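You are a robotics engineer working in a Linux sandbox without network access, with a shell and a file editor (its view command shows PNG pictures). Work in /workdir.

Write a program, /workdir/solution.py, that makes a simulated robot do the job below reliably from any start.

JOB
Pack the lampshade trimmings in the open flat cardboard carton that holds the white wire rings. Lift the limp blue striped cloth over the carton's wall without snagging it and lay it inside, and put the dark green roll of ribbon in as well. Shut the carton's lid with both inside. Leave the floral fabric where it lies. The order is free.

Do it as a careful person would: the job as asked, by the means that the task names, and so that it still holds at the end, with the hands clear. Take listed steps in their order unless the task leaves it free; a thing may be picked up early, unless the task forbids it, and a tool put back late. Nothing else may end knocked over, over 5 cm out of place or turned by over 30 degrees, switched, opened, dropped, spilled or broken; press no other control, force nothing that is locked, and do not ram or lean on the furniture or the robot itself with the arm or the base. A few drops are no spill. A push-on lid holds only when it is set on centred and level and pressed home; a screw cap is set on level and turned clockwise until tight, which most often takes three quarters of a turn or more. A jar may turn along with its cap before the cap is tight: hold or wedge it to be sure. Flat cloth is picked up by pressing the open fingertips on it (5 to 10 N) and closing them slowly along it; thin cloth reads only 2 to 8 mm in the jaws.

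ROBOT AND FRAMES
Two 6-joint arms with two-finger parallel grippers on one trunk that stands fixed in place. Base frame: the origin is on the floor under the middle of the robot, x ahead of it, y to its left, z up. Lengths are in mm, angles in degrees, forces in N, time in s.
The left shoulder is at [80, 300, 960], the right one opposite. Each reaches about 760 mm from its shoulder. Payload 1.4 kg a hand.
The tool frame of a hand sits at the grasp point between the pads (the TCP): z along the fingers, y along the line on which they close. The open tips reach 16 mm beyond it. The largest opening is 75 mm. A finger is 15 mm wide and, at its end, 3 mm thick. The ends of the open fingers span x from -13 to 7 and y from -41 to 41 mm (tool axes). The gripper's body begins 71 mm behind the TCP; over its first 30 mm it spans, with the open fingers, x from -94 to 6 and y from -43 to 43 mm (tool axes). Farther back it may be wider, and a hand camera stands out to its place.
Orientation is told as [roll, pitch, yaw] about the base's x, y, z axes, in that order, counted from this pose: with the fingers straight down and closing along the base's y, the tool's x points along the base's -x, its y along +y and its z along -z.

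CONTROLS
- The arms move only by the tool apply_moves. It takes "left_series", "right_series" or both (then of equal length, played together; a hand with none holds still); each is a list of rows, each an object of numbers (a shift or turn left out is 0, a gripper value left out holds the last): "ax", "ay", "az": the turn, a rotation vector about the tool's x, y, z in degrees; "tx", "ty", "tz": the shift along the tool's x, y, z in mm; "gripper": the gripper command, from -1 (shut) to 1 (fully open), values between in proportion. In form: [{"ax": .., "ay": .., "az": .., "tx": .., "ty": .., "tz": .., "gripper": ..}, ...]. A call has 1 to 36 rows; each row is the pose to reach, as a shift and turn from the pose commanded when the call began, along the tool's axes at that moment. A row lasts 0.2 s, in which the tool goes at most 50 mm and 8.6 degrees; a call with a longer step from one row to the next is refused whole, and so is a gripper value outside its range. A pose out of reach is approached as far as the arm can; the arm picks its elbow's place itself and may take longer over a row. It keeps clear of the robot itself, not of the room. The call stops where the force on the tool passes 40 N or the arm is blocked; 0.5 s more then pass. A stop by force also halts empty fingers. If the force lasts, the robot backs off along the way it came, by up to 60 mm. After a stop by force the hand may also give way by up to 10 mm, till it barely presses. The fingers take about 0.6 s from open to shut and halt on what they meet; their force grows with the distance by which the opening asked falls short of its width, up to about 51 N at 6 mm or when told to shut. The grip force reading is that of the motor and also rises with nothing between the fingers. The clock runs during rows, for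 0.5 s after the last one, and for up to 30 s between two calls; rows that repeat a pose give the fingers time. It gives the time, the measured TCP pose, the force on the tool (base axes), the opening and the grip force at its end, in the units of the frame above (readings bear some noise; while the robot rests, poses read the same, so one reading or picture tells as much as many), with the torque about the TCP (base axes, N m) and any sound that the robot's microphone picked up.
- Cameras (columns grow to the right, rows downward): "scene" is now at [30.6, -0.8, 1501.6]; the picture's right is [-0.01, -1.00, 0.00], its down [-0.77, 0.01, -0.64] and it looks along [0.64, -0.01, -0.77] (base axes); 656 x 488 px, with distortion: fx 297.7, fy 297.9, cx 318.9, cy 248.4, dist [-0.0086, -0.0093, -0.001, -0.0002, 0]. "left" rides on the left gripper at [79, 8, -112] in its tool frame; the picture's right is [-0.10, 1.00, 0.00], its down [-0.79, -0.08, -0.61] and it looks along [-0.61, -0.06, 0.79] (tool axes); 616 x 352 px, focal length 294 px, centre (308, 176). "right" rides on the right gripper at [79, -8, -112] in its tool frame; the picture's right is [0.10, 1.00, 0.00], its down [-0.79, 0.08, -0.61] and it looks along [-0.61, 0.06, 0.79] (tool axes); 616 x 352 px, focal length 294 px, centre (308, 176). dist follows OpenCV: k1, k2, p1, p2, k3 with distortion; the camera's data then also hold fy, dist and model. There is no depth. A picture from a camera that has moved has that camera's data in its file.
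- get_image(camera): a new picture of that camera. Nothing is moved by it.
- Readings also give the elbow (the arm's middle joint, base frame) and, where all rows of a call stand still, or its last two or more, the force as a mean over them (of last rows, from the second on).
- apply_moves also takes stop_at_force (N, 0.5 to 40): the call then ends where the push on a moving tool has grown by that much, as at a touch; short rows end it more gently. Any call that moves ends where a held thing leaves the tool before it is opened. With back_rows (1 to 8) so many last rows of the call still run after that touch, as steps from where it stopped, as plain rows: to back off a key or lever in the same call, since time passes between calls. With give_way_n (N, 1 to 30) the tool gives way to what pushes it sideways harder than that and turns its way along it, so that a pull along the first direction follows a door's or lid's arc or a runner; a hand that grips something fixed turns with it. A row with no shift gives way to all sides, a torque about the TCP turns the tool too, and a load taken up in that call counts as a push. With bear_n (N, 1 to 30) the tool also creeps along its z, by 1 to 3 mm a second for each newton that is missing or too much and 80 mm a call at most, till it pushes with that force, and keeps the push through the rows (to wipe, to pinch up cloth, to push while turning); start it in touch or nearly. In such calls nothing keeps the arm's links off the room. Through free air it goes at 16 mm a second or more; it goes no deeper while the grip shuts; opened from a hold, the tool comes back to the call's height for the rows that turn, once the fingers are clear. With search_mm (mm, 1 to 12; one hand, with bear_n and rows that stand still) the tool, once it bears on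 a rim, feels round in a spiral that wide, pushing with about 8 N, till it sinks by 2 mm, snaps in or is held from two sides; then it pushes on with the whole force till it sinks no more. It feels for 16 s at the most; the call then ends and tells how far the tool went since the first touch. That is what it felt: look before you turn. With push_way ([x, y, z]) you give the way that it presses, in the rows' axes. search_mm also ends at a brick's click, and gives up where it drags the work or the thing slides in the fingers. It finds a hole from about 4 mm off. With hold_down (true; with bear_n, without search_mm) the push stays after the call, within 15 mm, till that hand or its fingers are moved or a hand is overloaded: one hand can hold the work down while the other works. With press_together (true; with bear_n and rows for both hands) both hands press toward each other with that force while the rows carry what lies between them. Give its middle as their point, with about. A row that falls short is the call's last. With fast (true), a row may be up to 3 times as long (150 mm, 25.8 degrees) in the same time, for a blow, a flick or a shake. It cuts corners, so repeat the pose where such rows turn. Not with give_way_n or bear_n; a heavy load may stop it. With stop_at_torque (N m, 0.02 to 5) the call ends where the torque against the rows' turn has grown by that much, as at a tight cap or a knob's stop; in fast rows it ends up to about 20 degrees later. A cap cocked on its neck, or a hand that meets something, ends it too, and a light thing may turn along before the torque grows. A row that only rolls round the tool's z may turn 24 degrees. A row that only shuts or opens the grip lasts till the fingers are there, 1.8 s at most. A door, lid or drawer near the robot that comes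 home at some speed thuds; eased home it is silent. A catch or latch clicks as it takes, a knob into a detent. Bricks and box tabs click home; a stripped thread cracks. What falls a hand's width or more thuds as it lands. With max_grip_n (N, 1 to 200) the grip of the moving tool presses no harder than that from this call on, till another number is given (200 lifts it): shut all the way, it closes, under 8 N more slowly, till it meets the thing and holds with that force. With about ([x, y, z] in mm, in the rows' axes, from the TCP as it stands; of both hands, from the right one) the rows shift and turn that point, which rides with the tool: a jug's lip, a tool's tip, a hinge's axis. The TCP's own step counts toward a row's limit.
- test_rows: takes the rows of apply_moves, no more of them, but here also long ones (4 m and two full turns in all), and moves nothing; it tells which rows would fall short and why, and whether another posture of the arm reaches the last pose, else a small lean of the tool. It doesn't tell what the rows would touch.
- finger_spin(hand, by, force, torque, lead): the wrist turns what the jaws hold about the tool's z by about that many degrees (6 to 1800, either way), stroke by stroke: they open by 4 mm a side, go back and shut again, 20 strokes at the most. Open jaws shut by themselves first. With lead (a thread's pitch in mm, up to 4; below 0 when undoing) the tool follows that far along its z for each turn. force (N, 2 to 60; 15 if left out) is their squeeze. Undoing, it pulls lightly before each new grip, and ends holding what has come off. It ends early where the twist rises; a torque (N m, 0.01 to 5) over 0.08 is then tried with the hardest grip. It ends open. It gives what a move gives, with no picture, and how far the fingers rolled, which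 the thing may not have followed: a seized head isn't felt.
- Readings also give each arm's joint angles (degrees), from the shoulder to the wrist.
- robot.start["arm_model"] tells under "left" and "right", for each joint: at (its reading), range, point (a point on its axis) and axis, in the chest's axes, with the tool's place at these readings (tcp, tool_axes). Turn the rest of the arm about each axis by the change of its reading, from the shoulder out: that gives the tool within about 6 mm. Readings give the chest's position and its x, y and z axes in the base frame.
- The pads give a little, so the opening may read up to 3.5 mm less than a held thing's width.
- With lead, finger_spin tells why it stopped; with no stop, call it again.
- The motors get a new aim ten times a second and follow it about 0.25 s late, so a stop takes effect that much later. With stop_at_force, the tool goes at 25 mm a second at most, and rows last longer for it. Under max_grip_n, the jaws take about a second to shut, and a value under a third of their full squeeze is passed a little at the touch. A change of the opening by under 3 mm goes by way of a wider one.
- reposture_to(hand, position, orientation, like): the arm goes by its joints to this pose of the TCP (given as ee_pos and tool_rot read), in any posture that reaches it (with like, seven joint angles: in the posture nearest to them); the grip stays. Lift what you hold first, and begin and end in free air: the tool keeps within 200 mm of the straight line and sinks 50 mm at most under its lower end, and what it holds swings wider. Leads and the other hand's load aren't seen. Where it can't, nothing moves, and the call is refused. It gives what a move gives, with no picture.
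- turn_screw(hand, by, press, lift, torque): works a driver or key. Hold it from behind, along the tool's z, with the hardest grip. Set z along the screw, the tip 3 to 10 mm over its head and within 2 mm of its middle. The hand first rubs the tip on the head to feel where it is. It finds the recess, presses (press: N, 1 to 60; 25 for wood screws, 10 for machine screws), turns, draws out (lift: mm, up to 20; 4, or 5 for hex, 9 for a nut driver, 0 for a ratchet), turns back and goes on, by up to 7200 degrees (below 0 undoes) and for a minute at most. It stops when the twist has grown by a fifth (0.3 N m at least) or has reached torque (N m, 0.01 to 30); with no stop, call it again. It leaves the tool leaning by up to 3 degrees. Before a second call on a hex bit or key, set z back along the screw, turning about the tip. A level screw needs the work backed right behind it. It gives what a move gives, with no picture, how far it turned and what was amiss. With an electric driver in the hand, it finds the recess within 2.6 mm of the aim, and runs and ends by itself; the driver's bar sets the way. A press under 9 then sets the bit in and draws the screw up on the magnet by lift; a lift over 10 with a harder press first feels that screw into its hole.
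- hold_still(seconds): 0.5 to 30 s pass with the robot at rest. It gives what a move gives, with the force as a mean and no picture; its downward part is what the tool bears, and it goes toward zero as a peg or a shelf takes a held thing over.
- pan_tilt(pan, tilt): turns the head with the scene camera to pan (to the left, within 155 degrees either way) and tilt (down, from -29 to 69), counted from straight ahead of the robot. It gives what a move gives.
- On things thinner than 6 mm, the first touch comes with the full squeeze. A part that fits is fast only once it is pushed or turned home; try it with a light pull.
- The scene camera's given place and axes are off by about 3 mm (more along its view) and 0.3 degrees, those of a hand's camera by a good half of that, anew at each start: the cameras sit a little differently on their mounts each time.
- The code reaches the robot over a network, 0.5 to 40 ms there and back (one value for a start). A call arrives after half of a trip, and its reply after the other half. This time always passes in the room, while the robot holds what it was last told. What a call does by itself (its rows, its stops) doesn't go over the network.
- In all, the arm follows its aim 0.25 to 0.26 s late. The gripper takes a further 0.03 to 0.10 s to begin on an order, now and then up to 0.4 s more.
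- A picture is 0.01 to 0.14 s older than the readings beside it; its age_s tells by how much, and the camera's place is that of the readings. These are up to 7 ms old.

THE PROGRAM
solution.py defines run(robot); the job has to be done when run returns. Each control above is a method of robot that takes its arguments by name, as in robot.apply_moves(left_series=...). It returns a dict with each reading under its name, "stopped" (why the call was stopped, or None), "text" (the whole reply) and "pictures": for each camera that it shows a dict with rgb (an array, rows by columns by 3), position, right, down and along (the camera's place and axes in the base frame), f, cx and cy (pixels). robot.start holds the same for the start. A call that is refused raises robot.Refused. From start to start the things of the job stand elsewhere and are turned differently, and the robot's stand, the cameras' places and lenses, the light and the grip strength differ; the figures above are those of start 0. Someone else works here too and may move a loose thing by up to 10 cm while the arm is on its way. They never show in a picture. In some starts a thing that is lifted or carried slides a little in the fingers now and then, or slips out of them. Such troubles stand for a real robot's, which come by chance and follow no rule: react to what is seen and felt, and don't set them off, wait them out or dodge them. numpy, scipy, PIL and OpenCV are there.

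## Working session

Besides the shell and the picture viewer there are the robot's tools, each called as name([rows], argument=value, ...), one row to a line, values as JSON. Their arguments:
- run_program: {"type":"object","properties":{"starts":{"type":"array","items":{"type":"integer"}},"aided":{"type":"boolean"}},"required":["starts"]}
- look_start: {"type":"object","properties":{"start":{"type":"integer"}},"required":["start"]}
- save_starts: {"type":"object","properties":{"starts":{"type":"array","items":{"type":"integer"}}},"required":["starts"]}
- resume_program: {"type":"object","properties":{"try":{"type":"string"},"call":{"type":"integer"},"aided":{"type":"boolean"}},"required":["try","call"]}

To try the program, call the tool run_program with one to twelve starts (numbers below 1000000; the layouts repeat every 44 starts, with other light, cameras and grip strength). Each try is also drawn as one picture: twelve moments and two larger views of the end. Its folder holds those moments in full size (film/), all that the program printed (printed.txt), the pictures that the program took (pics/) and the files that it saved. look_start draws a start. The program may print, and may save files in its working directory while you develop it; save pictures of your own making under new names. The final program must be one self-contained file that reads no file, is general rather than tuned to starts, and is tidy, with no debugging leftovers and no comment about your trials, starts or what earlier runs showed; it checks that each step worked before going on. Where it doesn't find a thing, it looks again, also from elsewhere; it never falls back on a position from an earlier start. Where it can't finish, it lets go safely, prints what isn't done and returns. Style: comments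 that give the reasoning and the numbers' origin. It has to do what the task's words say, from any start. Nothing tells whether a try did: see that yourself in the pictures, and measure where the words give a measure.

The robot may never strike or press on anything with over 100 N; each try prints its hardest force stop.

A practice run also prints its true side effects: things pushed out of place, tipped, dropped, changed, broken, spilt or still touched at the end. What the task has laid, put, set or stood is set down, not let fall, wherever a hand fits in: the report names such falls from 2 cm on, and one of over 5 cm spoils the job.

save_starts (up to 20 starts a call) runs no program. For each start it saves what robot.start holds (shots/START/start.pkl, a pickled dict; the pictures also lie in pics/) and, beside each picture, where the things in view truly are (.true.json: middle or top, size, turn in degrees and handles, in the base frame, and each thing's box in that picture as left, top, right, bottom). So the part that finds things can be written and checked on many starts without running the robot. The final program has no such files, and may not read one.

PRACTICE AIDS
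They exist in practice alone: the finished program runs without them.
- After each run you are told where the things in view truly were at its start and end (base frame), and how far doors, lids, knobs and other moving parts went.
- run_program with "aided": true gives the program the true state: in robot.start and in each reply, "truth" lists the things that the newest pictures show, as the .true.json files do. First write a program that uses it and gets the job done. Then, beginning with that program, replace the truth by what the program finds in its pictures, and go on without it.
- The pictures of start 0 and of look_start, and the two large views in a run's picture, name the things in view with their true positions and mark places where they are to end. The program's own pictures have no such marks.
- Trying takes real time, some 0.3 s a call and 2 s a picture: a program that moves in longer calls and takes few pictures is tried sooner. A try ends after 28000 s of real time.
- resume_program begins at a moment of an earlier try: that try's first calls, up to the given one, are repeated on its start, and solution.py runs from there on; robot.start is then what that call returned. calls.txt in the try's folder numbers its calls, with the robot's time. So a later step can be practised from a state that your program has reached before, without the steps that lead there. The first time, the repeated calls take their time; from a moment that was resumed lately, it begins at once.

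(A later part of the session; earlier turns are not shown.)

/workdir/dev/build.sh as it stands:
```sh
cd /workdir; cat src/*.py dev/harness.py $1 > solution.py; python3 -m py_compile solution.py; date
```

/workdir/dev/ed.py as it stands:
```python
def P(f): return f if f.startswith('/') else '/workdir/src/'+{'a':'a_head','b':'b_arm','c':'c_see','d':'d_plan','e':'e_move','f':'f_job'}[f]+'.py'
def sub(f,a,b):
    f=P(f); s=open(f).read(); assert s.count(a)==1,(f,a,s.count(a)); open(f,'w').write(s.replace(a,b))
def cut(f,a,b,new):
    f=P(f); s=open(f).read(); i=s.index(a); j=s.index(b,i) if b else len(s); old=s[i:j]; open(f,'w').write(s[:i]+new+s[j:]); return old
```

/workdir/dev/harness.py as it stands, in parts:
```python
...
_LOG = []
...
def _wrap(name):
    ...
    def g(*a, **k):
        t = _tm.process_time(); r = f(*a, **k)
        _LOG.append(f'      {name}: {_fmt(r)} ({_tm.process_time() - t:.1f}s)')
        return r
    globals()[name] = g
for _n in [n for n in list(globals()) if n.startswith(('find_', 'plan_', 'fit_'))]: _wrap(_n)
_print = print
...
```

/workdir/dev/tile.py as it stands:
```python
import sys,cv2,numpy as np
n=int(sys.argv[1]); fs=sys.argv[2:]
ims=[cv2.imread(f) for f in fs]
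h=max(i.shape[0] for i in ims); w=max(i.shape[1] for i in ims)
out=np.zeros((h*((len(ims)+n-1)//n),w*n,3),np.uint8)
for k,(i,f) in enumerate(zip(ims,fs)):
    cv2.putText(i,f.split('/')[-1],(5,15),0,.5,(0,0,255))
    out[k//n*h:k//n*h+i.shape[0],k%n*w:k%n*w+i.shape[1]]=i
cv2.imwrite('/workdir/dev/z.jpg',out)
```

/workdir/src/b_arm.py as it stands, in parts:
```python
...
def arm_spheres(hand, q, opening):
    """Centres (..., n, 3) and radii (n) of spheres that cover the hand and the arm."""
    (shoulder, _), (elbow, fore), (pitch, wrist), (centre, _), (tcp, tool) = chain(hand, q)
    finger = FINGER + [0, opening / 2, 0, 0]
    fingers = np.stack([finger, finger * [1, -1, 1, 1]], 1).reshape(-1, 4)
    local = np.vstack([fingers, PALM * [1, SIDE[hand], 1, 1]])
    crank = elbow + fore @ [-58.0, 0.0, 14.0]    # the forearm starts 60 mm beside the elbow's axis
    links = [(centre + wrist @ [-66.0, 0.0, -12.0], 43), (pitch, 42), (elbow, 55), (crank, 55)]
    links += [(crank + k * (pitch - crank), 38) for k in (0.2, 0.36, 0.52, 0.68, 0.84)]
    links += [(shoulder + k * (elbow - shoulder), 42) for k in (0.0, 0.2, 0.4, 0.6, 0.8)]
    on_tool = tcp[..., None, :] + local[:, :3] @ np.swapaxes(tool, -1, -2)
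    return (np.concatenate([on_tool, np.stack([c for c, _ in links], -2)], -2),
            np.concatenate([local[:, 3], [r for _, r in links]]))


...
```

```bash
cd /workdir/dev; python3 - <<'E'
from ed import *
sub('b','for k in (0.0, 0.2, 0.4, 0.6, 0.8)]','for k in (0.4, 0.6, 0.8)]')
sub('/workdir/dev/harness.py',"('find_', 'plan_', 'fit_')","('find_', 'plan_', 'fit_', 'judge_')")
sub('/workdir/dev/harness.py',"        _LOG.append(f'      {name}:","        if name != 'plan_route' or r is None: _LOG.append(f'      {name}:")
E
sh build.sh
```

```text
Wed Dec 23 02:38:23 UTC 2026
```

run_program(starts=[33,28,0,1], aided=true)

```text
start 33: the program ran to its end; ended at 370 s after 163 calls; force stops 0; side effects: none; picture: runs/009_start33/film.png
truly, at the start (base frame, mm): ribbon roll middle [266.0, 98.0, 786.0], turned -52.0 degrees; ring carton middle [549.0, -56.0, 798.0], turned 47.0 degrees; striped rag middle [413.0, 204.0, 788.0], its own corners [[357.0, 187.0, 773.0], [364.0, 160.0, 798.0], [472.0, 116.0, 782.0], [369.0, 216.0, 782.0]], 27% lying open; ring carton lid middle [424.0, 63.0, 972.0], turned to 105.1 degrees (shut 0.0, open 120.0); iron rest middle [495.0, 368.0, 779.0], turned 135.0 degrees; wool pressing mat middle [276.0, 347.0, 766.0], turned -45.0 degrees; floral fabric piece middle [180.0, 387.0, 773.0], its own corners [[-43.0, 411.0, 772.0], [207.0, 186.0, 772.0], [381.0, 357.0, 780.0], [133.0, 581.0, 772.0]], 100% lying open; iron dial middle [699.0, 192.0, 807.0], turned to 0.0 degrees (shut 0.0, open 240.0); craft iron middle [688.0, 204.0, 817.0], turned 132.0 degrees; wire ring middle [547.0, -62.0, 765.0], turned -134.0 degrees; wire ring middle [553.0, -47.0, 768.0], turned -92.0 degrees; small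 spray bottle middle [629.0, 601.0, 872.0], turned -25.0 degrees
truly, at the end (base frame, mm): ring carton middle [549.0, -56.0, 798.0], turned 47.0 degrees; striped rag middle [578.0, -48.0, 782.0], its own corners [[559.0, -65.0, 764.0], [534.0, -77.0, 767.0], [554.0, -124.0, 766.0], [533.0, -40.0, 764.0]], 21% lying open; ring carton lid middle [553.0, -59.0, 838.0], turned to -0.0 degrees (shut 0.0, open 120.0); floral fabric piece middle [181.0, 387.0, 773.0], its own corners [[-42.0, 411.0, 772.0], [210.0, 186.0, 772.0], [382.0, 358.0, 780.0], [133.0, 581.0, 772.0]], 100% lying open; wool pressing mat middle [277.0, 347.0, 766.0], turned -45.0 degrees; iron rest middle [495.0, 368.0, 779.0], turned 135.0 degrees; small spray bottle trigger middle [602.0, 614.0, 940.0], turned to -0.0 degrees (shut 0.0, open 20.0); small spray bottle middle [629.0, 601.0, 872.0], turned -25.0 degrees
truly, parts that move: ring carton lid turns from 0 (shut) to 120 (open) degrees: 105.1 at the start, -0 to 105.1 on the way, -0 at the end; iron dial turns from 0 (shut) to 240 (open) degrees: 0 at the start, 0 to 0 on the way, 0 at the end; small spray bottle trigger turns from 0 (shut) to 20 (open) degrees: -0 at the start, -0 to -0 on the way, -0 at the end
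Trying again: the roll is no longer where it was
Not done: shut the lid

start 28: the program ran to its end; ended at 286 s after 132 calls; force stops 0; side effects: none; picture: runs/009_start28/film.png
truly, at the start (base frame, mm): ribbon roll middle [423.0, 62.0, 786.0], turned -144.0 degrees; ring carton middle [675.0, -87.0, 798.0], turned 58.0 degrees; striped rag middle [554.0, 204.0, 788.0], its own corners [[498.0, 187.0, 773.0], [505.0, 160.0, 798.0], [614.0, 116.0, 782.0], [511.0, 216.0, 782.0]], 27% lying open; ring carton lid middle [530.0, 6.0, 972.0], turned to 105.1 degrees (shut 0.0, open 120.0); wool pressing mat middle [417.0, 347.0, 766.0], turned -45.0 degrees; floral fabric piece middle [321.0, 387.0, 773.0], its own corners [[98.0, 411.0, 772.0], [349.0, 186.0, 772.0], [522.0, 357.0, 780.0], [274.0, 581.0, 772.0]], 100% lying open; iron rest middle [636.0, 368.0, 779.0], turned 135.0 degrees; wire ring middle [674.0, -93.0, 765.0], turned -123.0 degrees; wire ring middle [677.0, -78.0, 768.0], turned -81.0 degrees
truly, at the end (base frame, mm): ring carton middle [670.0, -87.0, 798.0], turned 59.0 degrees; striped rag middle [693.0, -104.0, 786.0], its own corners [[658.0, -131.0, 799.0], [739.0, -144.0, 764.0], [734.0, -43.0, 764.0], [687.0, -154.0, 764.0]], 23% lying open; ring carton lid middle [675.0, -90.0, 838.0], turned to -0.0 degrees (shut 0.0, open 120.0); floral fabric piece middle [321.0, 387.0, 773.0], its own corners [[99.0, 411.0, 772.0], [349.0, 186.0, 772.0], [522.0, 357.0, 780.0], [274.0, 581.0, 772.0]], 100% lying open; wool pressing mat middle [417.0, 347.0, 766.0], turned -45.0 degrees; iron rest middle [636.0, 368.0, 779.0], turned 135.0 degrees
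truly, parts that move: ring carton lid turns from 0 (shut) to 120 (open) degrees: 105.1 at the start, -0 to 105.2 on the way, -0 at the end; iron dial turns from 0 (shut) to 240 (open) degrees: 0 at the start, 0 to 0 on the way, 0 at the end; small spray bottle trigger turns from 0 (shut) to 20 (open) degrees: -0 at the start, -0 to -0 on the way, -0 at the end
Trying again: the carton has been moved
Trying again: the carton has been moved
Trying again: the carton has been moved
Trying again: the carton has been moved
Trying again: the carton has been moved
Trying again: the carton has been moved
Not done: shut the lid

start 0: the program ran to its end; ended at 134 s after 78 calls; force stops 0; side effects: none; picture: runs/009_start0/film.png
truly, at the start (base frame, mm): ribbon roll middle [307.0, 75.0, 786.0], turned 175.0 degrees; ring carton middle [542.0, -28.0, 798.0], turned 125.0 degrees; striped rag middle [377.0, 240.0, 788.0], its own corners [[322.0, 222.0, 773.0], [328.0, 196.0, 798.0], [437.0, 151.0, 782.0], [334.0, 251.0, 782.0]], 27% lying open; ring carton lid middle [400.0, -128.0, 972.0], turned to 105.1 degrees (shut 0.0, open 120.0); iron rest middle [460.0, 403.0, 779.0], turned 135.0 degrees; wool pressing mat middle [240.0, 382.0, 766.0], turned -45.0 degrees; iron dial middle [664.0, 226.0, 807.0], turned to 0.0 degrees (shut 0.0, open 240.0); craft iron middle [653.0, 239.0, 817.0], turned 132.0 degrees; floral fabric piece middle [144.0, 422.0, 773.0], its own corners [[-78.0, 447.0, 772.0], [172.0, 221.0, 772.0], [345.0, 392.0, 780.0], [97.0, 617.0, 772.0]], 100% lying open; wire ring middle [534.0, -23.0, 768.0], turned -13.0 degrees; wire ring middle [547.0, -32.0, 765.0], turned -55.0 degrees; small spray bottle middle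 [594.0, 636.0, 872.0], turned -25.0 degrees
truly, at the end (base frame, mm): ribbon roll middle [481.0, 16.0, 780.0], turned 165.0 degrees; ring carton middle [537.0, -27.0, 798.0], turned 124.0 degrees; striped rag middle [555.0, -24.0, 781.0], its own corners [[586.0, 11.0, 764.0], [516.0, 38.0, 764.0], [524.0, -13.0, 765.0], [590.0, 0.0, 801.0]], 28% lying open; ring carton lid middle [541.0, -24.0, 838.0], turned to -0.0 degrees (shut 0.0, open 120.0); wool pressing mat middle [240.0, 382.0, 766.0], turned -45.0 degrees; floral fabric piece middle [144.0, 422.0, 773.0], its own corners [[-78.0, 447.0, 772.0], [172.0, 221.0, 772.0], [345.0, 392.0, 780.0], [97.0, 617.0, 772.0]], 100% lying open; iron rest middle [460.0, 403.0, 779.0], turned 135.0 degrees; small spray bottle trigger middle [566.0, 649.0, 940.0], turned to -0.0 degrees (shut 0.0, open 20.0); small spray bottle middle [594.0, 636.0, 872.0], turned -25.0 degrees
truly, parts that move: ring carton lid turns from 0 (shut) to 120 (open) degrees: 105.1 at the start, -0 to 105.1 on the way, -0 at the end; iron dial turns from 0 (shut) to 240 (open) degrees: 0 at the start, 0 to 0 on the way, 0 at the end; small spray bottle trigger turns from 0 (shut) to 20 (open) degrees: -0 at the start, -0 to -0 on the way, -0 at the end
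The roll and the cloth are in the carton, and its lid is shut.

start 1: the program ran to its end; ended at 130 s after 71 calls; force stops 0; side effects: none; picture: runs/009_start1/film.png
truly, at the start (base frame, mm): ribbon roll middle [233.0, 122.0, 786.0], turned -103.0 degrees; ring carton middle [544.0, -36.0, 798.0], turned -43.0 degrees; striped rag middle [413.0, 204.0, 788.0], its own corners [[357.0, 187.0, 773.0], [363.0, 160.0, 798.0], [472.0, 116.0, 782.0], [369.0, 216.0, 782.0]], 27% lying open; ring carton lid middle [661.0, 91.0, 972.0], turned to 105.1 degrees (shut 0.0, open 120.0); iron rest middle [495.0, 368.0, 779.0], turned 135.0 degrees; wool pressing mat middle [276.0, 347.0, 766.0], turned -45.0 degrees; floral fabric piece middle [180.0, 387.0, 773.0], its own corners [[-43.0, 411.0, 772.0], [207.0, 186.0, 772.0], [381.0, 357.0, 780.0], [133.0, 581.0, 772.0]], 100% lying open; iron dial middle [699.0, 192.0, 807.0], turned to 0.0 degrees (shut 0.0, open 240.0); craft iron middle [688.0, 204.0, 817.0], turned 132.0 degrees; wire ring middle [538.0, -34.0, 765.0], turned 137.0 degrees; wire ring middle [552.0, -40.0, 768.0], turned 179.0 degrees; small spray bottle middle [629.0, 601.0, 872.0], turned -25.0 degrees
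truly, at the end (base frame, mm): ribbon roll middle [513.0, -109.0, 782.0], turned 15.0 degrees; ring carton middle [544.0, -36.0, 798.0], turned -43.0 degrees; striped rag middle [547.0, -12.0, 783.0], its own corners [[588.0, 34.0, 764.0], [491.0, -2.0, 764.0], [504.0, -83.0, 805.0], [506.0, 18.0, 766.0]], 27% lying open; ring carton lid middle [541.0, -40.0, 838.0], turned to -0.0 degrees (shut 0.0, open 120.0); floral fabric piece middle [180.0, 387.0, 773.0], its own corners [[-43.0, 411.0, 772.0], [207.0, 186.0, 772.0], [381.0, 357.0, 780.0], [133.0, 581.0, 772.0]], 100% lying open; wool pressing mat middle [276.0, 347.0, 766.0], turned -45.0 degrees; iron rest middle [495.0, 368.0, 779.0], turned 135.0 degrees; small spray bottle trigger middle [602.0, 614.0, 940.0], turned to -0.0 degrees (shut 0.0, open 20.0); small spray bottle middle [629.0, 601.0, 872.0], turned -25.0 degrees
truly, parts that move: ring carton lid turns from 0 (shut) to 120 (open) degrees: 105.1 at the start, -0 to 105.1 on the way, -0 at the end; iron dial turns from 0 (shut) to 240 (open) degrees: 0 at the start, 0 to 0 on the way, 0 at the end; small spray bottle trigger turns from 0 (shut) to 20 (open) degrees: -0 at the start, -0 to -0 on the way, -0 at the end
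The roll and the cloth are in the carton, and its lid is shut.
```

```bash
cd /workdir; cat > dev/lg.sh <<'E'
grep -v -E "image|lower_to_touch|settle_at|draw_back" /workdir/runs/$1/log.txt | sed -E 's/ F\[[^]]*\]//; s/ q \[[^]]*\]//; s/ \([0-9.]+s\)//; s/\.[0-9]([],])/\1/g; s/^ +/ /; s/  +/ /g' | cut -c1-${2:-170}
E
sh dev/lg.sh 009_start33 | grep -v TRUE | head -120
```

```text
5 t=7.4 turn_head<survey r [223, -299, 957] w 0.0 g 39.3 
 find_table: [[0, 0, 0], [-0, 0, 0], [-0, -0, 0], [0, -0, 0]], [994, 428, -131, 564]
 fit_carton: carton 548 -57 yaw 45.6 lid 105.5
 fit_carton: carton 548 -57 yaw 45.6 lid 105.5
 find_roll: [264, 98, 801]
 plan_pick: left cost 3.8 end [264. 98. 788.] lean 19
 plan_pick: left cost 3.7 end [264. 98. 788.] lean 26
 plan_pick: right cost 0.5 end [264. 98. 788.] lean 10
 plan_pick: right cost 2.6 end [264. 98. 788.] lean 13
 plan_put: left cost 23493.8 end [443. -73. 780.] lean 59
 plan_put: left cost 23493.0 end [440. -70. 780.] lean 55
 plan_put: right cost 0.6 end [ 527. -128. 779.] lean 11
 plan_put: right cost 0.6 end [ 528. -129. 779.] lean 12
9 t=21.7 travel<enter r [234, 52, 915] w 74.6 g 0.1 
 find_roll: [263, 102, 801]
11 t=23.3 grip_roll<pick_up r [260, 96, 845] w 74.6 g 0.0 
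 find_roll: [291, 46, 801]
PRINT Trying again: the roll is no longer where it was
13 t=24.8 withdraw<travel r [238, 55, 909] w 74.6 g 0.0 
14 t=29.4 travel<park r [226, -299, 960] w 0.0 g 36.6 
 fit_carton: carton 549 -56 yaw 46.0 lid 105.5
 find_roll: [300, 24, 801]
 plan_pick: left cost 13.4 end [300. 24. 788.] lean 40
 plan_pick: left cost 8.0 end [300. 24. 788.] lean 40
 plan_pick: right cost 1207.2 end [300. 24. 788.] lean 8
 plan_pick: right cost 1214.0 end [300. 24. 788.] lean 8
 plan_put: left cost 23500.6 end [446. -74. 780.] lean 58
 plan_put: left cost 23500.6 end [446. -74. 780.] lean 58
 find_bare_mat: (6, 3) mean [298. 152. 772.]
 plan_pick: left cost 3.0 end [260. 119. 788.] lean 13
 plan_pick: right cost 3.6 end [260. 119. 788.] lean 15
 plan_put: right cost 0.6 end [ 529. -128. 779.] lean 15
 plan_pick: left cost 3.2 end [315. 129. 788.] lean 25
 plan_pick: right cost 3.7 end [315. 129. 788.] lean 26
 plan_put: right cost 1.3 end [ 532. -126. 779.] lean 21
 plan_pick: left cost 1.2 end [285. 149. 788.] lean 14
 plan_pick: right cost 5.2 end [285. 149. 788.] lean 28
 plan_put: right cost 1.5 end [ 535. -123. 780.] lean 24
 plan_pick: left cost 7.6 end [365. 109. 788.] lean 38
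 plan_pick: right cost 6987.9 end [365. 109. 788.] lean 40
 plan_pick: left cost 0.3 end [280. 184. 788.] lean 5
 plan_pick: right cost 20.8 end [280. 184. 788.] lean 40
 plan_put: right cost 1.6 end [624. -74. 780.] lean 42
 plan_pick: left cost 0.1 end [280. 219. 788.] lean 2
 plan_pick: right cost 41247.6 end [280. 219. 788.] lean 40
18 t=46.0 travel<enter l [232, 134, 914] w 75.0 g 0.1 
 find_roll: [297, 22, 801]
20 t=48.0 grip_roll<pick_up l [298, 28, 842] w 75.0 g 0.1 
 find_roll: [299, 21, 801]
 find_roll: [300, 21, 801]
 find_roll: [301, 21, 801]
 find_roll: [301, 21, 801]
28 t=51.7 shift<grip_roll l [303, 16, 799] w 75.0 g 0.0 
34 t=56.0 shift<grip_roll l [305, 14, 787] w 75.0 g 0.1 
35 t=57.4 set_opening<grip_roll l [303, 12, 787] w 63.4 g 51.7 
36 t=59.3 withdraw<pick_up l [299, 22, 904] w 63.4 g 52.0 
 fit_carton: carton 550 -56 yaw 46.0 lid 105.5
38 t=62.7 travel<enter l [256, 119, 902] w 63.4 g 52.1 
 fit_carton: carton 549 -56 yaw 46.0 lid 105.5
40 t=66.5 set_down<pack l [261, 117, 801] w 63.4 g 51.9 
44 t=69.4 shift<set_down l [260, 117, 795] w 63.4 g 52.6 
45 t=70.3 set_opening<release l [260, 117, 795] w 75.0 g 0.0 
46 t=72.2 withdraw<travel l [259, 120, 902] w 75.0 g 0.1 
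47 t=75.4 travel<park l [259, 428, 966] w 0.0 g 39.7 
 fit_carton: carton 549 -56 yaw 46.0 lid 105.5
 find_roll: [249, 136, 801]
 plan_pick: left cost 5.0 end [250. 136. 788.] lean 13
 plan_pick: left cost 8.5 end [250. 136. 788.] lean 5
 plan_pick: right cost 12.0 end [250. 136. 788.] lean 8
 plan_pick: right cost 16.2 end [250. 136. 788.] lean 25
 plan_put: left cost 23511.1 end [438. -67. 779.] lean 54
 plan_put: left cost 23501.4 end [440. -69. 779.] lean 55
 plan_put: right cost 2.5 end [483. -85. 779.] lean 3
 plan_put: right cost 1.2 end [ 533. -124. 780.] lean 22
50 t=87.3 travel<enter r [238, 146, 919] w 74.9 g 0.0 
 find_roll: [247, 138, 801]
52 t=88.7 grip_roll<pick_up r [249, 140, 851] w 74.9 g 0.0 
 find_roll: [250, 136, 801]
 find_roll: [250, 136, 801]
56 t=91.3 shift<grip_roll r [250, 136, 794] w 74.9 g 0.1 
59 t=93.4 shift<grip_roll r [250, 136, 795] w 74.9 g 0.1 
60 t=94.8 set_opening<grip_roll r [250, 136, 795] w 63.1 g 51.9 
61 t=96.8 withdraw<pick_up r [248, 133, 897] w 63.1 g 51.4 
 fit_carton: carton 549 -55 yaw 46.0 lid 105.0
63 t=105.8 travel<enter r [484, -83, 913] w 63.1 g 52.0 
 fit_carton: carton 547 -57 yaw 45.6 lid 105.5
65 t=109.2 set_down<pack r [484, -82, 795] w 63.1 g 51.8 
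69 t=112.1 shift<set_down r [484, -83, 790] w 63.1 g 51.9 
70 t=113.9 set_opening<release r [484, -81, 790] w 75.0 g 0.0 
71 t=115.8 withdraw<travel r [481, -84, 900] w 75.0 g 0.1 
72 t=118.3 travel<park r [228, -299, 960] w 0.0 g 38.6 
 fit_carton: carton 547 -57 yaw 45.6 lid 105.5
 find_roll: [482, -84, 801]
 fit_carton: carton 548 -57 yaw 45.6 lid 105.5
 find_cloth: (2459, 3) mean [416. 200. 792.]
 judge_cloth: [416, 200, 792], False
 plan_pick: left cost 5.0 end [416. 200. 788.] lean 29
 plan_pick: right cost 27318.0 end [416. 200. 788.] lean 40
 plan_put: left cost 3001.5 end [461. -90. 820.] lean 59
 find_bare_mat: (10, 3) mean [309. 165. 772.]
 plan_pick: left cost 4.4 end [261. 105. 788.] lean 16
 plan_pick: right cost 1.4 end [261. 105. 788.] lean 11
 plan_put: right cost 1.9 end [565. -63. 796.] lean 23
 plan_pick: left cost 5.8 end [306. 80. 788.] lean 33
 plan_pick: right cost 90.4 end [306. 80. 788.] lean 20
 plan_put: right cost 1.9 end [565. -63. 796.] lean 23
 plan_pick: left cost 3.2 end [296. 115. 788.] lean 24
 plan_pick: right cost 3.5 end [296. 115. 788.] lean 13
 plan_put: right cost 1.9 end [565. -63. 796.] lean 23
 plan_pick: left cost 5.7 end [331. 105. 788.] lean 33
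 plan_pick: right cost 4266.6 end [331. 105. 788.] lean 19
 plan_pick: left cost 1.4 end [286. 150. 788.] lean 14
 plan_pick: right cost 5.7 end [286. 150. 788.] lean 28
 plan_put: right cost 1.9 end [565. -63. 796.] lean 23
 plan_pick: left cost 3.1 end [321. 140. 788.] lean 24
 plan_pick: right cost 7.6 end [321. 140. 788.] lean 30
 plan_put: right cost 1.9 end [565. -63. 796.] lean 23
 plan_pick: left cost 8.0 end [366. 110. 788.] lean 38
 plan_pick: right cost 47172.1 end [366. 110. 788.] lean 20
 plan_pick: left cost 0.6 end [286. 185. 788.] lean 7
```

```bash
cd /workdir; sed -n '/^40 t=/,/^47 t=/p;/^56 t=/,/^61 t=/p' runs/009_start33/log.txt | cut -c1-130; sh dev/lg.sh 009_start33 | grep -v -E "plan_p" | sed -n '/^7[6-9] t=/,$p' | cut -c1-150
```

```text
40 t=66.5 set_down<pack l [261.1, 117.2, 801.2] F[-0.7, -0.3, 1.8] w 63.4 g 51.9  
         TRUE roll [257, 126, 806] 28; rag [414, 206, 788] 821.0; carton [549, -56, 798] 0; lid 105.1
41 t=67.3 shift<lower_to_touch l [260.3, 117.9, 795.6] F[-0.6, -1.0, 1.1] w 63.4 g 51.7  
         TRUE roll [256, 127, 800] 28; rag [414, 206, 788] 821.0; carton [549, -56, 798] 0; lid 105.1
42 t=68.0 shift<lower_to_touch l [260.6, 117.8, 794.9] F[-1.4, -0.8, 6.6] w 63.4 g 51.5  
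         TRUE roll [257, 127, 799] 28; rag [414, 206, 788] 821.0; carton [549, -56, 798] 0; lid 105.1
43 t=68.7 shift<lower_to_touch l [260.1, 117.2, 794.4] F[-1.3, 1.6, 12.6] w 63.4 g 52.0  
44 t=69.4 shift<set_down l [260.6, 117.5, 795.1] F[-0.1, 0.4, 2.9] w 63.4 g 52.6  
45 t=70.3 set_opening<release l [260.7, 117.7, 795.1] F[0.0, -0.7, 1.7] w 75.0 g 0.0  
         TRUE roll [252, 136, 786] 0; rag [414, 206, 788] 821.0; carton [549, -56, 798] 0; lid 105.1
46 t=72.2 withdraw<travel l [259.1, 120.1, 902.9] F[0.1, -0.5, -2.0] w 75.0 g 0.1  
47 t=75.4 travel<park l [259.8, 428.2, 966.6] F[0.1, -0.8, -2.8] w 0.0 g 39.7  
56 t=91.3 shift<grip_roll r [250.9, 136.8, 794.8] F[-0.8, -1.0, 3.6] w 74.9 g 0.1  
57 t=92.0 shift<lower_to_touch r [250.9, 136.9, 794.6] F[-0.4, 0.5, 3.8] w 74.9 g 0.1  
58 t=92.7 shift<lower_to_touch r [250.8, 136.9, 794.2] F[0.2, 1.6, 6.1] w 74.9 g 0.4  
59 t=93.4 shift<grip_roll r [250.8, 136.9, 795.1] F[-0.2, -0.1, 3.0] w 74.9 g 0.1  
60 t=94.8 set_opening<grip_roll r [250.3, 136.6, 795.0] F[-0.9, 0.3, 1.8] w 63.1 g 51.9  
         TRUE roll [251, 135, 786] 0; rag [414, 206, 788] 821.0; carton [549, -56, 798] 0; lid 105.1
61 t=96.8 withdraw<pick_up r [248.4, 133.9, 897.0] F[-0.9, -1.9, -2.3] w 63.1 g 51.4  
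78 t=137.1 travel<enter l [337, 257, 913] w 74.8 g 0.1 
 find_cloth: (2310, 3) mean [407. 200. 792.]
 judge_cloth: [408, 200, 792], False
80 t=139.9 grip_cloth<pick_up l [418, 199, 792] w 74.8 g 0.0 
 TRUE roll [486, -83, 781] 6; rag [414, 205, 787] 821.0; carton [549, -56, 798] 0; lid 105.1
84 t=149.2 set_opening<grip_cloth l [420, 194, 787] w 5.9 g 10.2 
 TRUE roll [486, -83, 781] 6; rag [414, 199, 791] 834.0; carton [549, -56, 798] 0; lid 105.1
85 t=151.9 withdraw<pick_up l [415, 200, 986] w 5.6 g 8.5 
 TRUE roll [486, -83, 781] 6; rag [406, 204, 980] 1029.0; carton [549, -56, 798] 0; lid 105.1
 find_cloth: (525, 3) mean [509. 186. 906.]
 find_hang: 21.88
 fit_carton: carton 546 -56 yaw 46.0 lid 105.0
88 t=157.1 travel<enter l [261, 106, 987] w 5.5 g 8.2 
 TRUE roll [486, -83, 781] 6; rag [255, 114, 983] 1033.0; carton [549, -56, 798] 0; lid 105.1
 fit_carton: carton 546 -56 yaw 46.0 lid 105.0
90 t=161.5 set_down<pack l [262, 103, 791] w 5.6 g 8.5 
 TRUE roll [486, -83, 781] 6; rag [263, 110, 794] 842.0; carton [549, -56, 798] 0; lid 105.1
91 t=162.6 set_opening<release l [262, 103, 790] w 49.7 g 0.1 
 TRUE roll [486, -83, 781] 6; rag [265, 113, 789] 823.0; carton [549, -56, 798] 0; lid 105.1
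92 t=165.3 withdraw<travel l [261, 105, 987] w 49.7 g 0.0 
 TRUE roll [486, -83, 781] 6; rag [266, 115, 789] 822.0; carton [549, -56, 798] 0; lid 105.1
93 t=168.5 travel<park l [260, 429, 969] w 0.0 g 35.9 
 fit_carton: carton 547 -57 yaw 45.6 lid 105.5
 find_cloth: (1628, 3) mean [263. 104. 792.]
 judge_cloth: [264, 105, 792], False
96 t=176.8 travel<enter r [231, 58, 916] w 74.8 g 0.0 
 find_cloth: (1734, 3) mean [264. 108. 792.]
 judge_cloth: [264, 107, 792], False
98 t=179.4 grip_cloth<pick_up r [264, 110, 798] w 74.8 g 0.1 
 TRUE roll [486, -83, 781] 6; rag [265, 115, 784] 808.0; carton [549, -56, 798] 0; lid 105.1
 TRUE roll [486, -83, 781] 6; rag [264, 115, 784] 808.0; carton [549, -56, 798] 0; lid 105.1
101 t=193.1 set_opening<grip_cloth r [260, 117, 796] w 8.5 g 17.9 
 TRUE roll [486, -83, 781] 6; rag [266, 118, 786] 821.0; carton [549, -56, 798] 0; lid 105.1
102 t=195.8 withdraw<pick_up r [263, 105, 991] w 8.2 g 15.9 
 TRUE roll [486, -83, 781] 6; rag [268, 108, 976] 1016.0; carton [549, -56, 798] 0; lid 105.1
 TRUE rag [268, 108, 976] 1016.0; carton [549, -56, 798] 0; lid 105.1
 find_cloth: None
 find_hang: 0.00
 fit_carton: carton 549 -57 yaw 45.2 lid 87.5
105 t=204.4 travel<enter r [561, -55, 999] w 8.0 g 15.2 
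 TRUE rag [567, -51, 989] 1030.0; carton [549, -56, 798] 0; lid 105.1
 TRUE roll [486, -83, 781] 6; rag [567, -51, 989] 1030.0; carton [549, -56, 798] 0; lid 105.1
 fit_carton: carton 546 -56 yaw 46.0 lid 105.0
107 t=208.8 set_down<pack r [563, -55, 806] w 8.0 g 15.1 
 TRUE roll [486, -83, 781] 6; rag [568, -53, 795] 834.0; carton [549, -56, 798] 0; lid 105.1
108 t=210.2 set_opening<release r [563, -55, 806] w 50.5 g 0.0 
 TRUE roll [486, -83, 781] 6; rag [578, -48, 782] 815.0; carton [549, -56, 798] 0; lid 105.1
109 t=212.7 withdraw<travel r [561, -57, 983] w 50.5 g 0.1 
110 t=215.6 travel<park r [227, -300, 959] w 0.0 g 40.0 
 fit_carton: carton 549 -58 yaw 46.0 lid 106.0
 find_cloth: (1853, 3) mean [563. -58. 792.]
 judge_cloth: [563, -57, 792], True
 fit_carton: carton 549 -56 yaw 46.0 lid 105.5
 plan_lid_push: left cost 0.3 end [550. -66. 982.] lean 48
 plan_lid_push: right cost 1.0 end [551. -67. 982.] lean 53
114 t=223.2 travel<enter l [352, 127, 1011] w 0.0 g 36.4 
 fit_carton: carton 549 -56 yaw 46.0 lid 105.5
116 t=229.6 shut_lid<carry_out l [549, -61, 985] w 0.0 g 35.7 
 TRUE roll [486, -83, 781] 6; rag [578, -48, 782] 815.0; carton [549, -56, 798] 0; lid 41.0
117 t=233.1 withdraw<travel l [352, 124, 1012] w 0.0 g 36.5 
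118 t=235.6 travel<park l [260, 428, 969] w 0.0 g 35.5 
 TRUE rag [578, -48, 782] 815.0; carton [549, -56, 798] 0; lid 41.0
 fit_carton: carton 549 -59 yaw 46.4 lid 42.0
 plan_lid_push: left cost 2.1 end [ 580. -101. 851.] lean 50
 plan_lid_push: right cost 1.3 end [ 581. -118. 855.] lean 30
120 t=242.9 travel<enter r [499, -46, 1034] w 0.0 g 40.5 
 fit_carton: carton 549 -59 yaw 46.4 lid 42.0
122 t=248.1 shut_lid<carry_out r [581, -114, 863] w 0.0 g 39.9 
 TRUE rag [578, -48, 782] 815.0; carton [549, -56, 798] 0; lid 1.9
 TRUE rag [578, -48, 782] 815.0; carton [549, -56, 798] 0; lid 0.2
 TRUE rag [578, -48, 782] 815.0; carton [549, -56, 798] 0; lid -0.0
126 t=253.2 withdraw<travel r [503, -45, 1022] w 0.0 g 40.0 
127 t=256.9 travel<park r [226, -299, 959] w 0.0 g 39.8 
 fit_carton: carton 550 -60 yaw 46.4 lid 114.0
 plan_lid_push: left cost 0.4 end [554. -66. 982.] lean 57
 plan_lid_push: right cost 1.4 end [552. -68. 979.] lean 68
129 t=262.8 travel<enter l [336, 141, 991] w 0.0 g 36.3 
 fit_carton: carton 550 -60 yaw 46.4 lid 114.0
131 t=269.6 shut_lid<carry_out l [552, -62, 982] w 0.0 g 36.1 
132 t=273.5 withdraw<travel l [334, 138, 992] w 0.0 g 36.5 
133 t=276.2 travel<park l [259, 429, 967] w 0.0 g 36.0 
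 fit_carton: carton 550 -60 yaw 46.4 lid 114.0
 plan_lid_push: left cost 0.4 end [554. -66. 982.] lean 57
 plan_lid_push: right cost 1.4 end [552. -68. 979.] lean 68
135 t=281.7 travel<enter l [335, 140, 991] w 0.0 g 36.4 
 fit_carton: carton 550 -60 yaw 46.4 lid 114.0
137 t=288.6 shut_lid<carry_out l [553, -60, 982] w 0.0 g 35.8 
138 t=292.6 withdraw<travel l [335, 139, 993] w 0.0 g 36.1 
139 t=295.3 travel<park l [260, 429, 968] w 0.0 g 36.1 
 fit_carton: carton 550 -60 yaw 46.4 lid 114.0
 plan_lid_push: left cost 0.4 end [554. -66. 982.] lean 57
 plan_lid_push: right cost 1.4 end [552. -68. 979.] lean 68
141 t=300.6 travel<enter l [336, 141, 993] w 0.0 g 36.0 
 fit_carton: carton 550 -60 yaw 46.4 lid 114.0
143 t=307.5 shut_lid<carry_out l [553, -60, 983] w 0.0 g 36.3 
144 t=311.4 withdraw<travel l [335, 138, 992] w 0.0 g 36.2 
145 t=314.1 travel<park l [258, 428, 967] w 0.0 g 36.0 
 fit_carton: carton 550 -60 yaw 46.4 lid 114.0
 plan_lid_push: left cost 0.4 end [554. -66. 982.] lean 57
 plan_lid_push: right cost 1.4 end [552. -68. 979.] lean 68
147 t=319.4 travel<enter l [336, 141, 991] w 0.0 g 35.9 
 fit_carton: carton 550 -60 yaw 46.4 lid 114.0
149 t=326.0 shut_lid<carry_out l [552, -61, 982] w 0.0 g 36.1 
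150 t=329.9 withdraw<travel l [336, 139, 992] w 0.0 g 35.9 
151 t=332.7 travel<park l [260, 428, 968] w 0.0 g 36.2 
 fit_carton: carton 550 -60 yaw 46.4 lid 114.0
 plan_lid_push: left cost 0.4 end [554. -66. 982.] lean 57
 plan_lid_push: right cost 1.4 end [552. -68. 979.] lean 68
153 t=338.1 travel<enter l [336, 141, 992] w 0.0 g 36.0 
 fit_carton: carton 550 -60 yaw 46.4 lid 114.0
155 t=344.9 shut_lid<carry_out l [552, -61, 983] w 0.0 g 36.5 
156 t=348.8 withdraw<travel l [335, 140, 993] w 0.0 g 36.1 
157 t=351.5 travel<park l [260, 428, 968] w 0.0 g 36.0 
 fit_carton: carton 550 -60 yaw 46.4 lid 114.0
 plan_lid_push: left cost 0.4 end [554. -66. 982.] lean 57
 plan_lid_push: right cost 1.4 end [552. -68. 979.] lean 68
159 t=356.9 travel<enter l [337, 141, 992] w 0.0 g 36.5 
 fit_carton: carton 550 -60 yaw 46.4 lid 114.0
161 t=363.8 shut_lid<carry_out l [553, -61, 984] w 0.0 g 35.8 
162 t=367.8 withdraw<travel l [335, 139, 992] w 0.0 g 36.5 
163 t=370.5 travel<park l [260, 428, 968] w 0.0 g 36.2 
PRINT Not done: shut the lid
```

```bash
cd /workdir; grep -E "fit_carton|PRINT|image scene|find_hang|click|lid_push" runs/009_start28/log.txt | sed -E 's/ q \[[^]]*\]//; s/ \([0-9.]+s\)//; s/^ +/ /; s/image scene head_view<//' | tr -d '\n' | fold -w 200; echo; grep -h find_hang runs/009*/log.txt; ls runs/009_start28/pics | grep scene.png | tr '\n' ' '; ls runs/009_start33/pics | grep scene.png | tr '\n' ' '
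```

```text
6 survey fit_carton: carton 676 -74 yaw 58.0 lid 105.07 see_carton_again fit_carton: carton 678 -75 yaw 58.0 lid 105.58 views_of27 see_carton_again fit_carton: carton 685 -76 yaw 58.8 lid 105.530 see_
carton_again fit_carton: carton 677 -73 yaw 57.2 lid 105.040 see_carton_again fit_carton: carton 678 -75 yaw 58.0 lid 105.545 see_carton_again fit_carton: carton 678 -75 yaw 58.0 lid 105.546 views_of4
7 choose_strokes55 pick_up find_hang: 94.4556 see_carton_again fit_carton: carton 678 -75 yaw 58.0 lid 105.558 see_carton_again fit_carton: carton 675 -72 yaw 58.4 lid 105.063 see_carton_again fit_car
ton: carton 678 -75 yaw 58.0 lid 105.564 views_of73 pick_up find_hang: 134.0674 see_carton_again fit_carton: carton 669 -70 yaw 58.4 lid 103.576 see_carton_again fit_carton: carton 678 -75 yaw 58.0 li
d 105.581 see_carton_again fit_carton: carton 676 -73 yaw 57.6 lid 105.086 see_carton_again fit_carton: carton 677 -73 yaw 57.2 lid 105.0 plan_lid_push: left cost 0.7 end [680. -75. 975.] lean 76 plan
_lid_push: right cost 0.7 end [674. -92. 979.] lean 5988 see_carton_again fit_carton: carton 570 -61 yaw 44.8 lid 114.5PRINT Trying again: the carton has been moved91 see_carton_again fit_carton: cart
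on 690 -77 yaw 59.2 lid 100.0 plan_lid_push: left cost 0.8 end [692. -76. 972.] lean 81 plan_lid_push: right cost 0.6 end [691. -93. 980.] lean 6093 see_carton_again fit_carton: carton 570 -60 yaw 45.
6 lid 114.5PRINT Trying again: the carton has been moved96 see_carton_again fit_carton: carton 670 -71 yaw 63.6 lid 68.0 plan_lid_push: left cost 0.6 end [674. -71. 976.] lean 74 plan_lid_push: right 
cost 0.5 end [671. -83. 978.] lean 5798 see_carton_again fit_carton: carton 674 -77 yaw 58.8 lid 70.0102 see_carton_again fit_carton: carton 674 -76 yaw 60.0 lid 44.5 plan_lid_push: left cost 21.8 end
 [700. -15. 848.] lean 63 plan_lid_push: right cost 3.0 end [ 707. -132.  852.] lean 47104 see_carton_again fit_carton: carton 676 -77 yaw 59.6 lid 44.5108 t=223.4 shift<lower_to_touch r [711.2, -130.
0, 850.0] F[-3.3, -0.4, 3.0] w 0.0 g 41.6  ['heard: click']113 see_carton_again fit_carton: carton 674 -77 yaw 59.6 lid 96.5 plan_lid_push: left cost 0.7 end [677. -78. 975.] lean 76 plan_lid_push: ri
ght cost 0.4 end [679. -89. 981.] lean 58115 see_carton_again fit_carton: carton 574 -59 yaw 46.8 lid 114.5PRINT Trying again: the carton has been moved118 see_carton_again fit_carton: carton 674 -77 
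yaw 59.6 lid 96.5 plan_lid_push: left cost 0.7 end [677. -78. 975.] lean 76 plan_lid_push: right cost 0.4 end [679. -89. 981.] lean 58120 see_carton_again fit_carton: carton 596 -82 yaw 46.4 lid 121.0
PRINT Trying again: the carton has been moved123 see_carton_again fit_carton: carton 674 -77 yaw 59.6 lid 96.5 plan_lid_push: left cost 0.7 end [677. -78. 975.] lean 76 plan_lid_push: right cost 0.4 e
nd [679. -89. 981.] lean 58125 see_carton_again fit_carton: carton 628 -59 yaw 54.4 lid 121.0PRINT Trying again: the carton has been moved128 see_carton_again fit_carton: carton 674 -76 yaw 59.6 lid 9
6.5 plan_lid_push: left cost 0.7 end [676. -78. 975.] lean 76 plan_lid_push: right cost 0.4 end [677. -92. 981.] lean 56130 see_carton_again fit_carton: carton 573 -58 yaw 46.0 lid 114.0PRINT Trying a
gain: the carton has been movedPRINT Not done: shut the lid
      find_hang: 171.12 (0.0s)
      find_hang: 128.30 (0.0s)
      find_hang: 94.45 (0.0s)
      find_hang: 134.06 (0.0s)
      find_hang: 21.88 (0.0s)
      find_hang: 0.00 (0.0s)
000_scene.png 007_scene.png 008_scene.png 009_scene.png 031_scene.png 035_scene.png 047_scene.png 053_scene.png 054_scene.png 055_scene.png 065_scene.png 066_scene.png 068_scene.png 074_scene.png 075_scene.png 086_scene.png 087_scene.png 090_scene.png 096_scene.png 101_scene.png 103_scene.png 106_scene.png 108_scene.png 111_scene.png 113_scene.png 117_scene.png 119_scene.png 129_scene.png 131_scene.png 134_scene.png 136_scene.png 139_scene.png 141_scene.png 144_scene.png 146_scene.png 000_scene.png 007_scene.png 008_scene.png 009_scene.png 018_scene.png 019_scene.png 020_scene.png 043_scene.png 045_scene.png 056_scene.png 057_scene.png 072_scene.png 075_scene.png 086_scene.png 087_scene.png 088_scene.png 089_scene.png 090_scene.png 101_scene.png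 102_scene.png 104_scene.png 110_scene.png 111_scene.png 121_scene.png 122_scene.png 124_scene.png 130_scene.png 131_scene.png 132_scene.png 134_scene.png 139_scene.png 141_scene.png 149_scene.png 151_scene.png 155_scene.png 157_scene.png 161_scene.png 163_scene.png 167_scene.png 169_scene.png 173_scene.png 175_scene.png 179_scene.png 181_scene.png 
```

```bash
cd /workdir/runs/009_start28/pics; python3 /workdir/dev/tile.py 3 101_scene.png 103_scene.png 111_scene.png 129_scene.png ../../009_start33/pics/149_scene.png ../../009_start33/pics/101_scene.png; sed -n '/^86 image/,/^99 /p' ../log.txt | cut -c1-150
```

```text
86 image scene head_view<see_carton_again
      fit_carton: carton 677 -73 yaw 57.2 lid 105.0 (1.7s)
      plan_lid_push: left cost 0.7 end [680. -75. 975.] lean 76 q [31. 60. 47. -4. 92.  7.] (0.9s)
      plan_lid_push: right cost 0.7 end [674. -92. 979.] lean 59 q [ 24.  51.  49.  23. 110.  -5.] (0.8s)
87 t=175.1 travel<enter r [440.8, 50.5, 1013.5] F[-4.2, -3.5, -1.0] w 0.0 g 42.1  
88 image scene head_view<see_carton_again
      fit_carton: carton 570 -61 yaw 44.8 lid 114.5 (1.6s)
PRINT Trying again: the carton has been moved
89 t=177.4 withdraw<travel r [441.5, 50.7, 1014.5] F[-2.2, -3.3, -1.8] w 0.0 g 41.2  
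90 t=180.3 travel<park r [228.7, -301.5, 963.9] F[3.2, 1.0, 1.1] w 0.0 g 41.2  
         TRUE roll [629, -114, 777] 0; rag [696, -104, 787] 825.0; carton [675, -87, 798] 0; lid 97.1
91 image scene head_view<see_carton_again
      fit_carton: carton 690 -77 yaw 59.2 lid 100.0 (1.2s)
      plan_lid_push: left cost 0.8 end [692. -76. 972.] lean 81 q [ 31.  62.  48. -12.  93.   9.] (0.6s)
      plan_lid_push: right cost 0.6 end [691. -93. 980.] lean 60 q [20. 52. 49. 20. 97.  1.] (0.6s)
92 t=186.7 travel<enter r [468.9, 32.7, 1018.5] F[-3.2, -5.1, -1.8] w 0.0 g 41.7  
93 image scene head_view<see_carton_again
      fit_carton: carton 570 -60 yaw 45.6 lid 114.5 (1.3s)
PRINT Trying again: the carton has been moved
94 t=188.8 withdraw<travel r [468.9, 32.8, 1018.6] F[-3.2, -3.1, -1.2] w 0.0 g 41.7  
95 t=193.6 travel<park r [228.4, -301.1, 961.2] F[1.2, 0.9, 0.4] w 0.0 g 41.6  
         TRUE roll [627, -118, 777] 0; rag [694, -105, 786] 824.0; carton [672, -89, 798] 0; lid 70.6
96 image scene head_view<see_carton_again
      fit_carton: carton 670 -71 yaw 63.6 lid 68.0 (1.5s)
      plan_lid_push: left cost 0.6 end [674. -71. 976.] lean 74 q [31. 59. 47. -0. 90.  1.] (0.9s)
      plan_lid_push: right cost 0.5 end [671. -83. 978.] lean 57 q [20. 49. 51. 23. 91.  3.] (0.9s)
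97 t=199.8 travel<enter r [540.5, -21.8, 1049.1] F[-8.1, -5.0, -3.8] w 0.0 g 41.4  
98 image scene head_view<see_carton_again
      fit_carton: carton 674 -77 yaw 58.8 lid 70.0 (1.8s)
99 t=204.7 shut_lid<carry_out r [670.5, -82.8, 984.6] F[-6.3, -2.5, -0.5] w 0.0 g 41.4  
```

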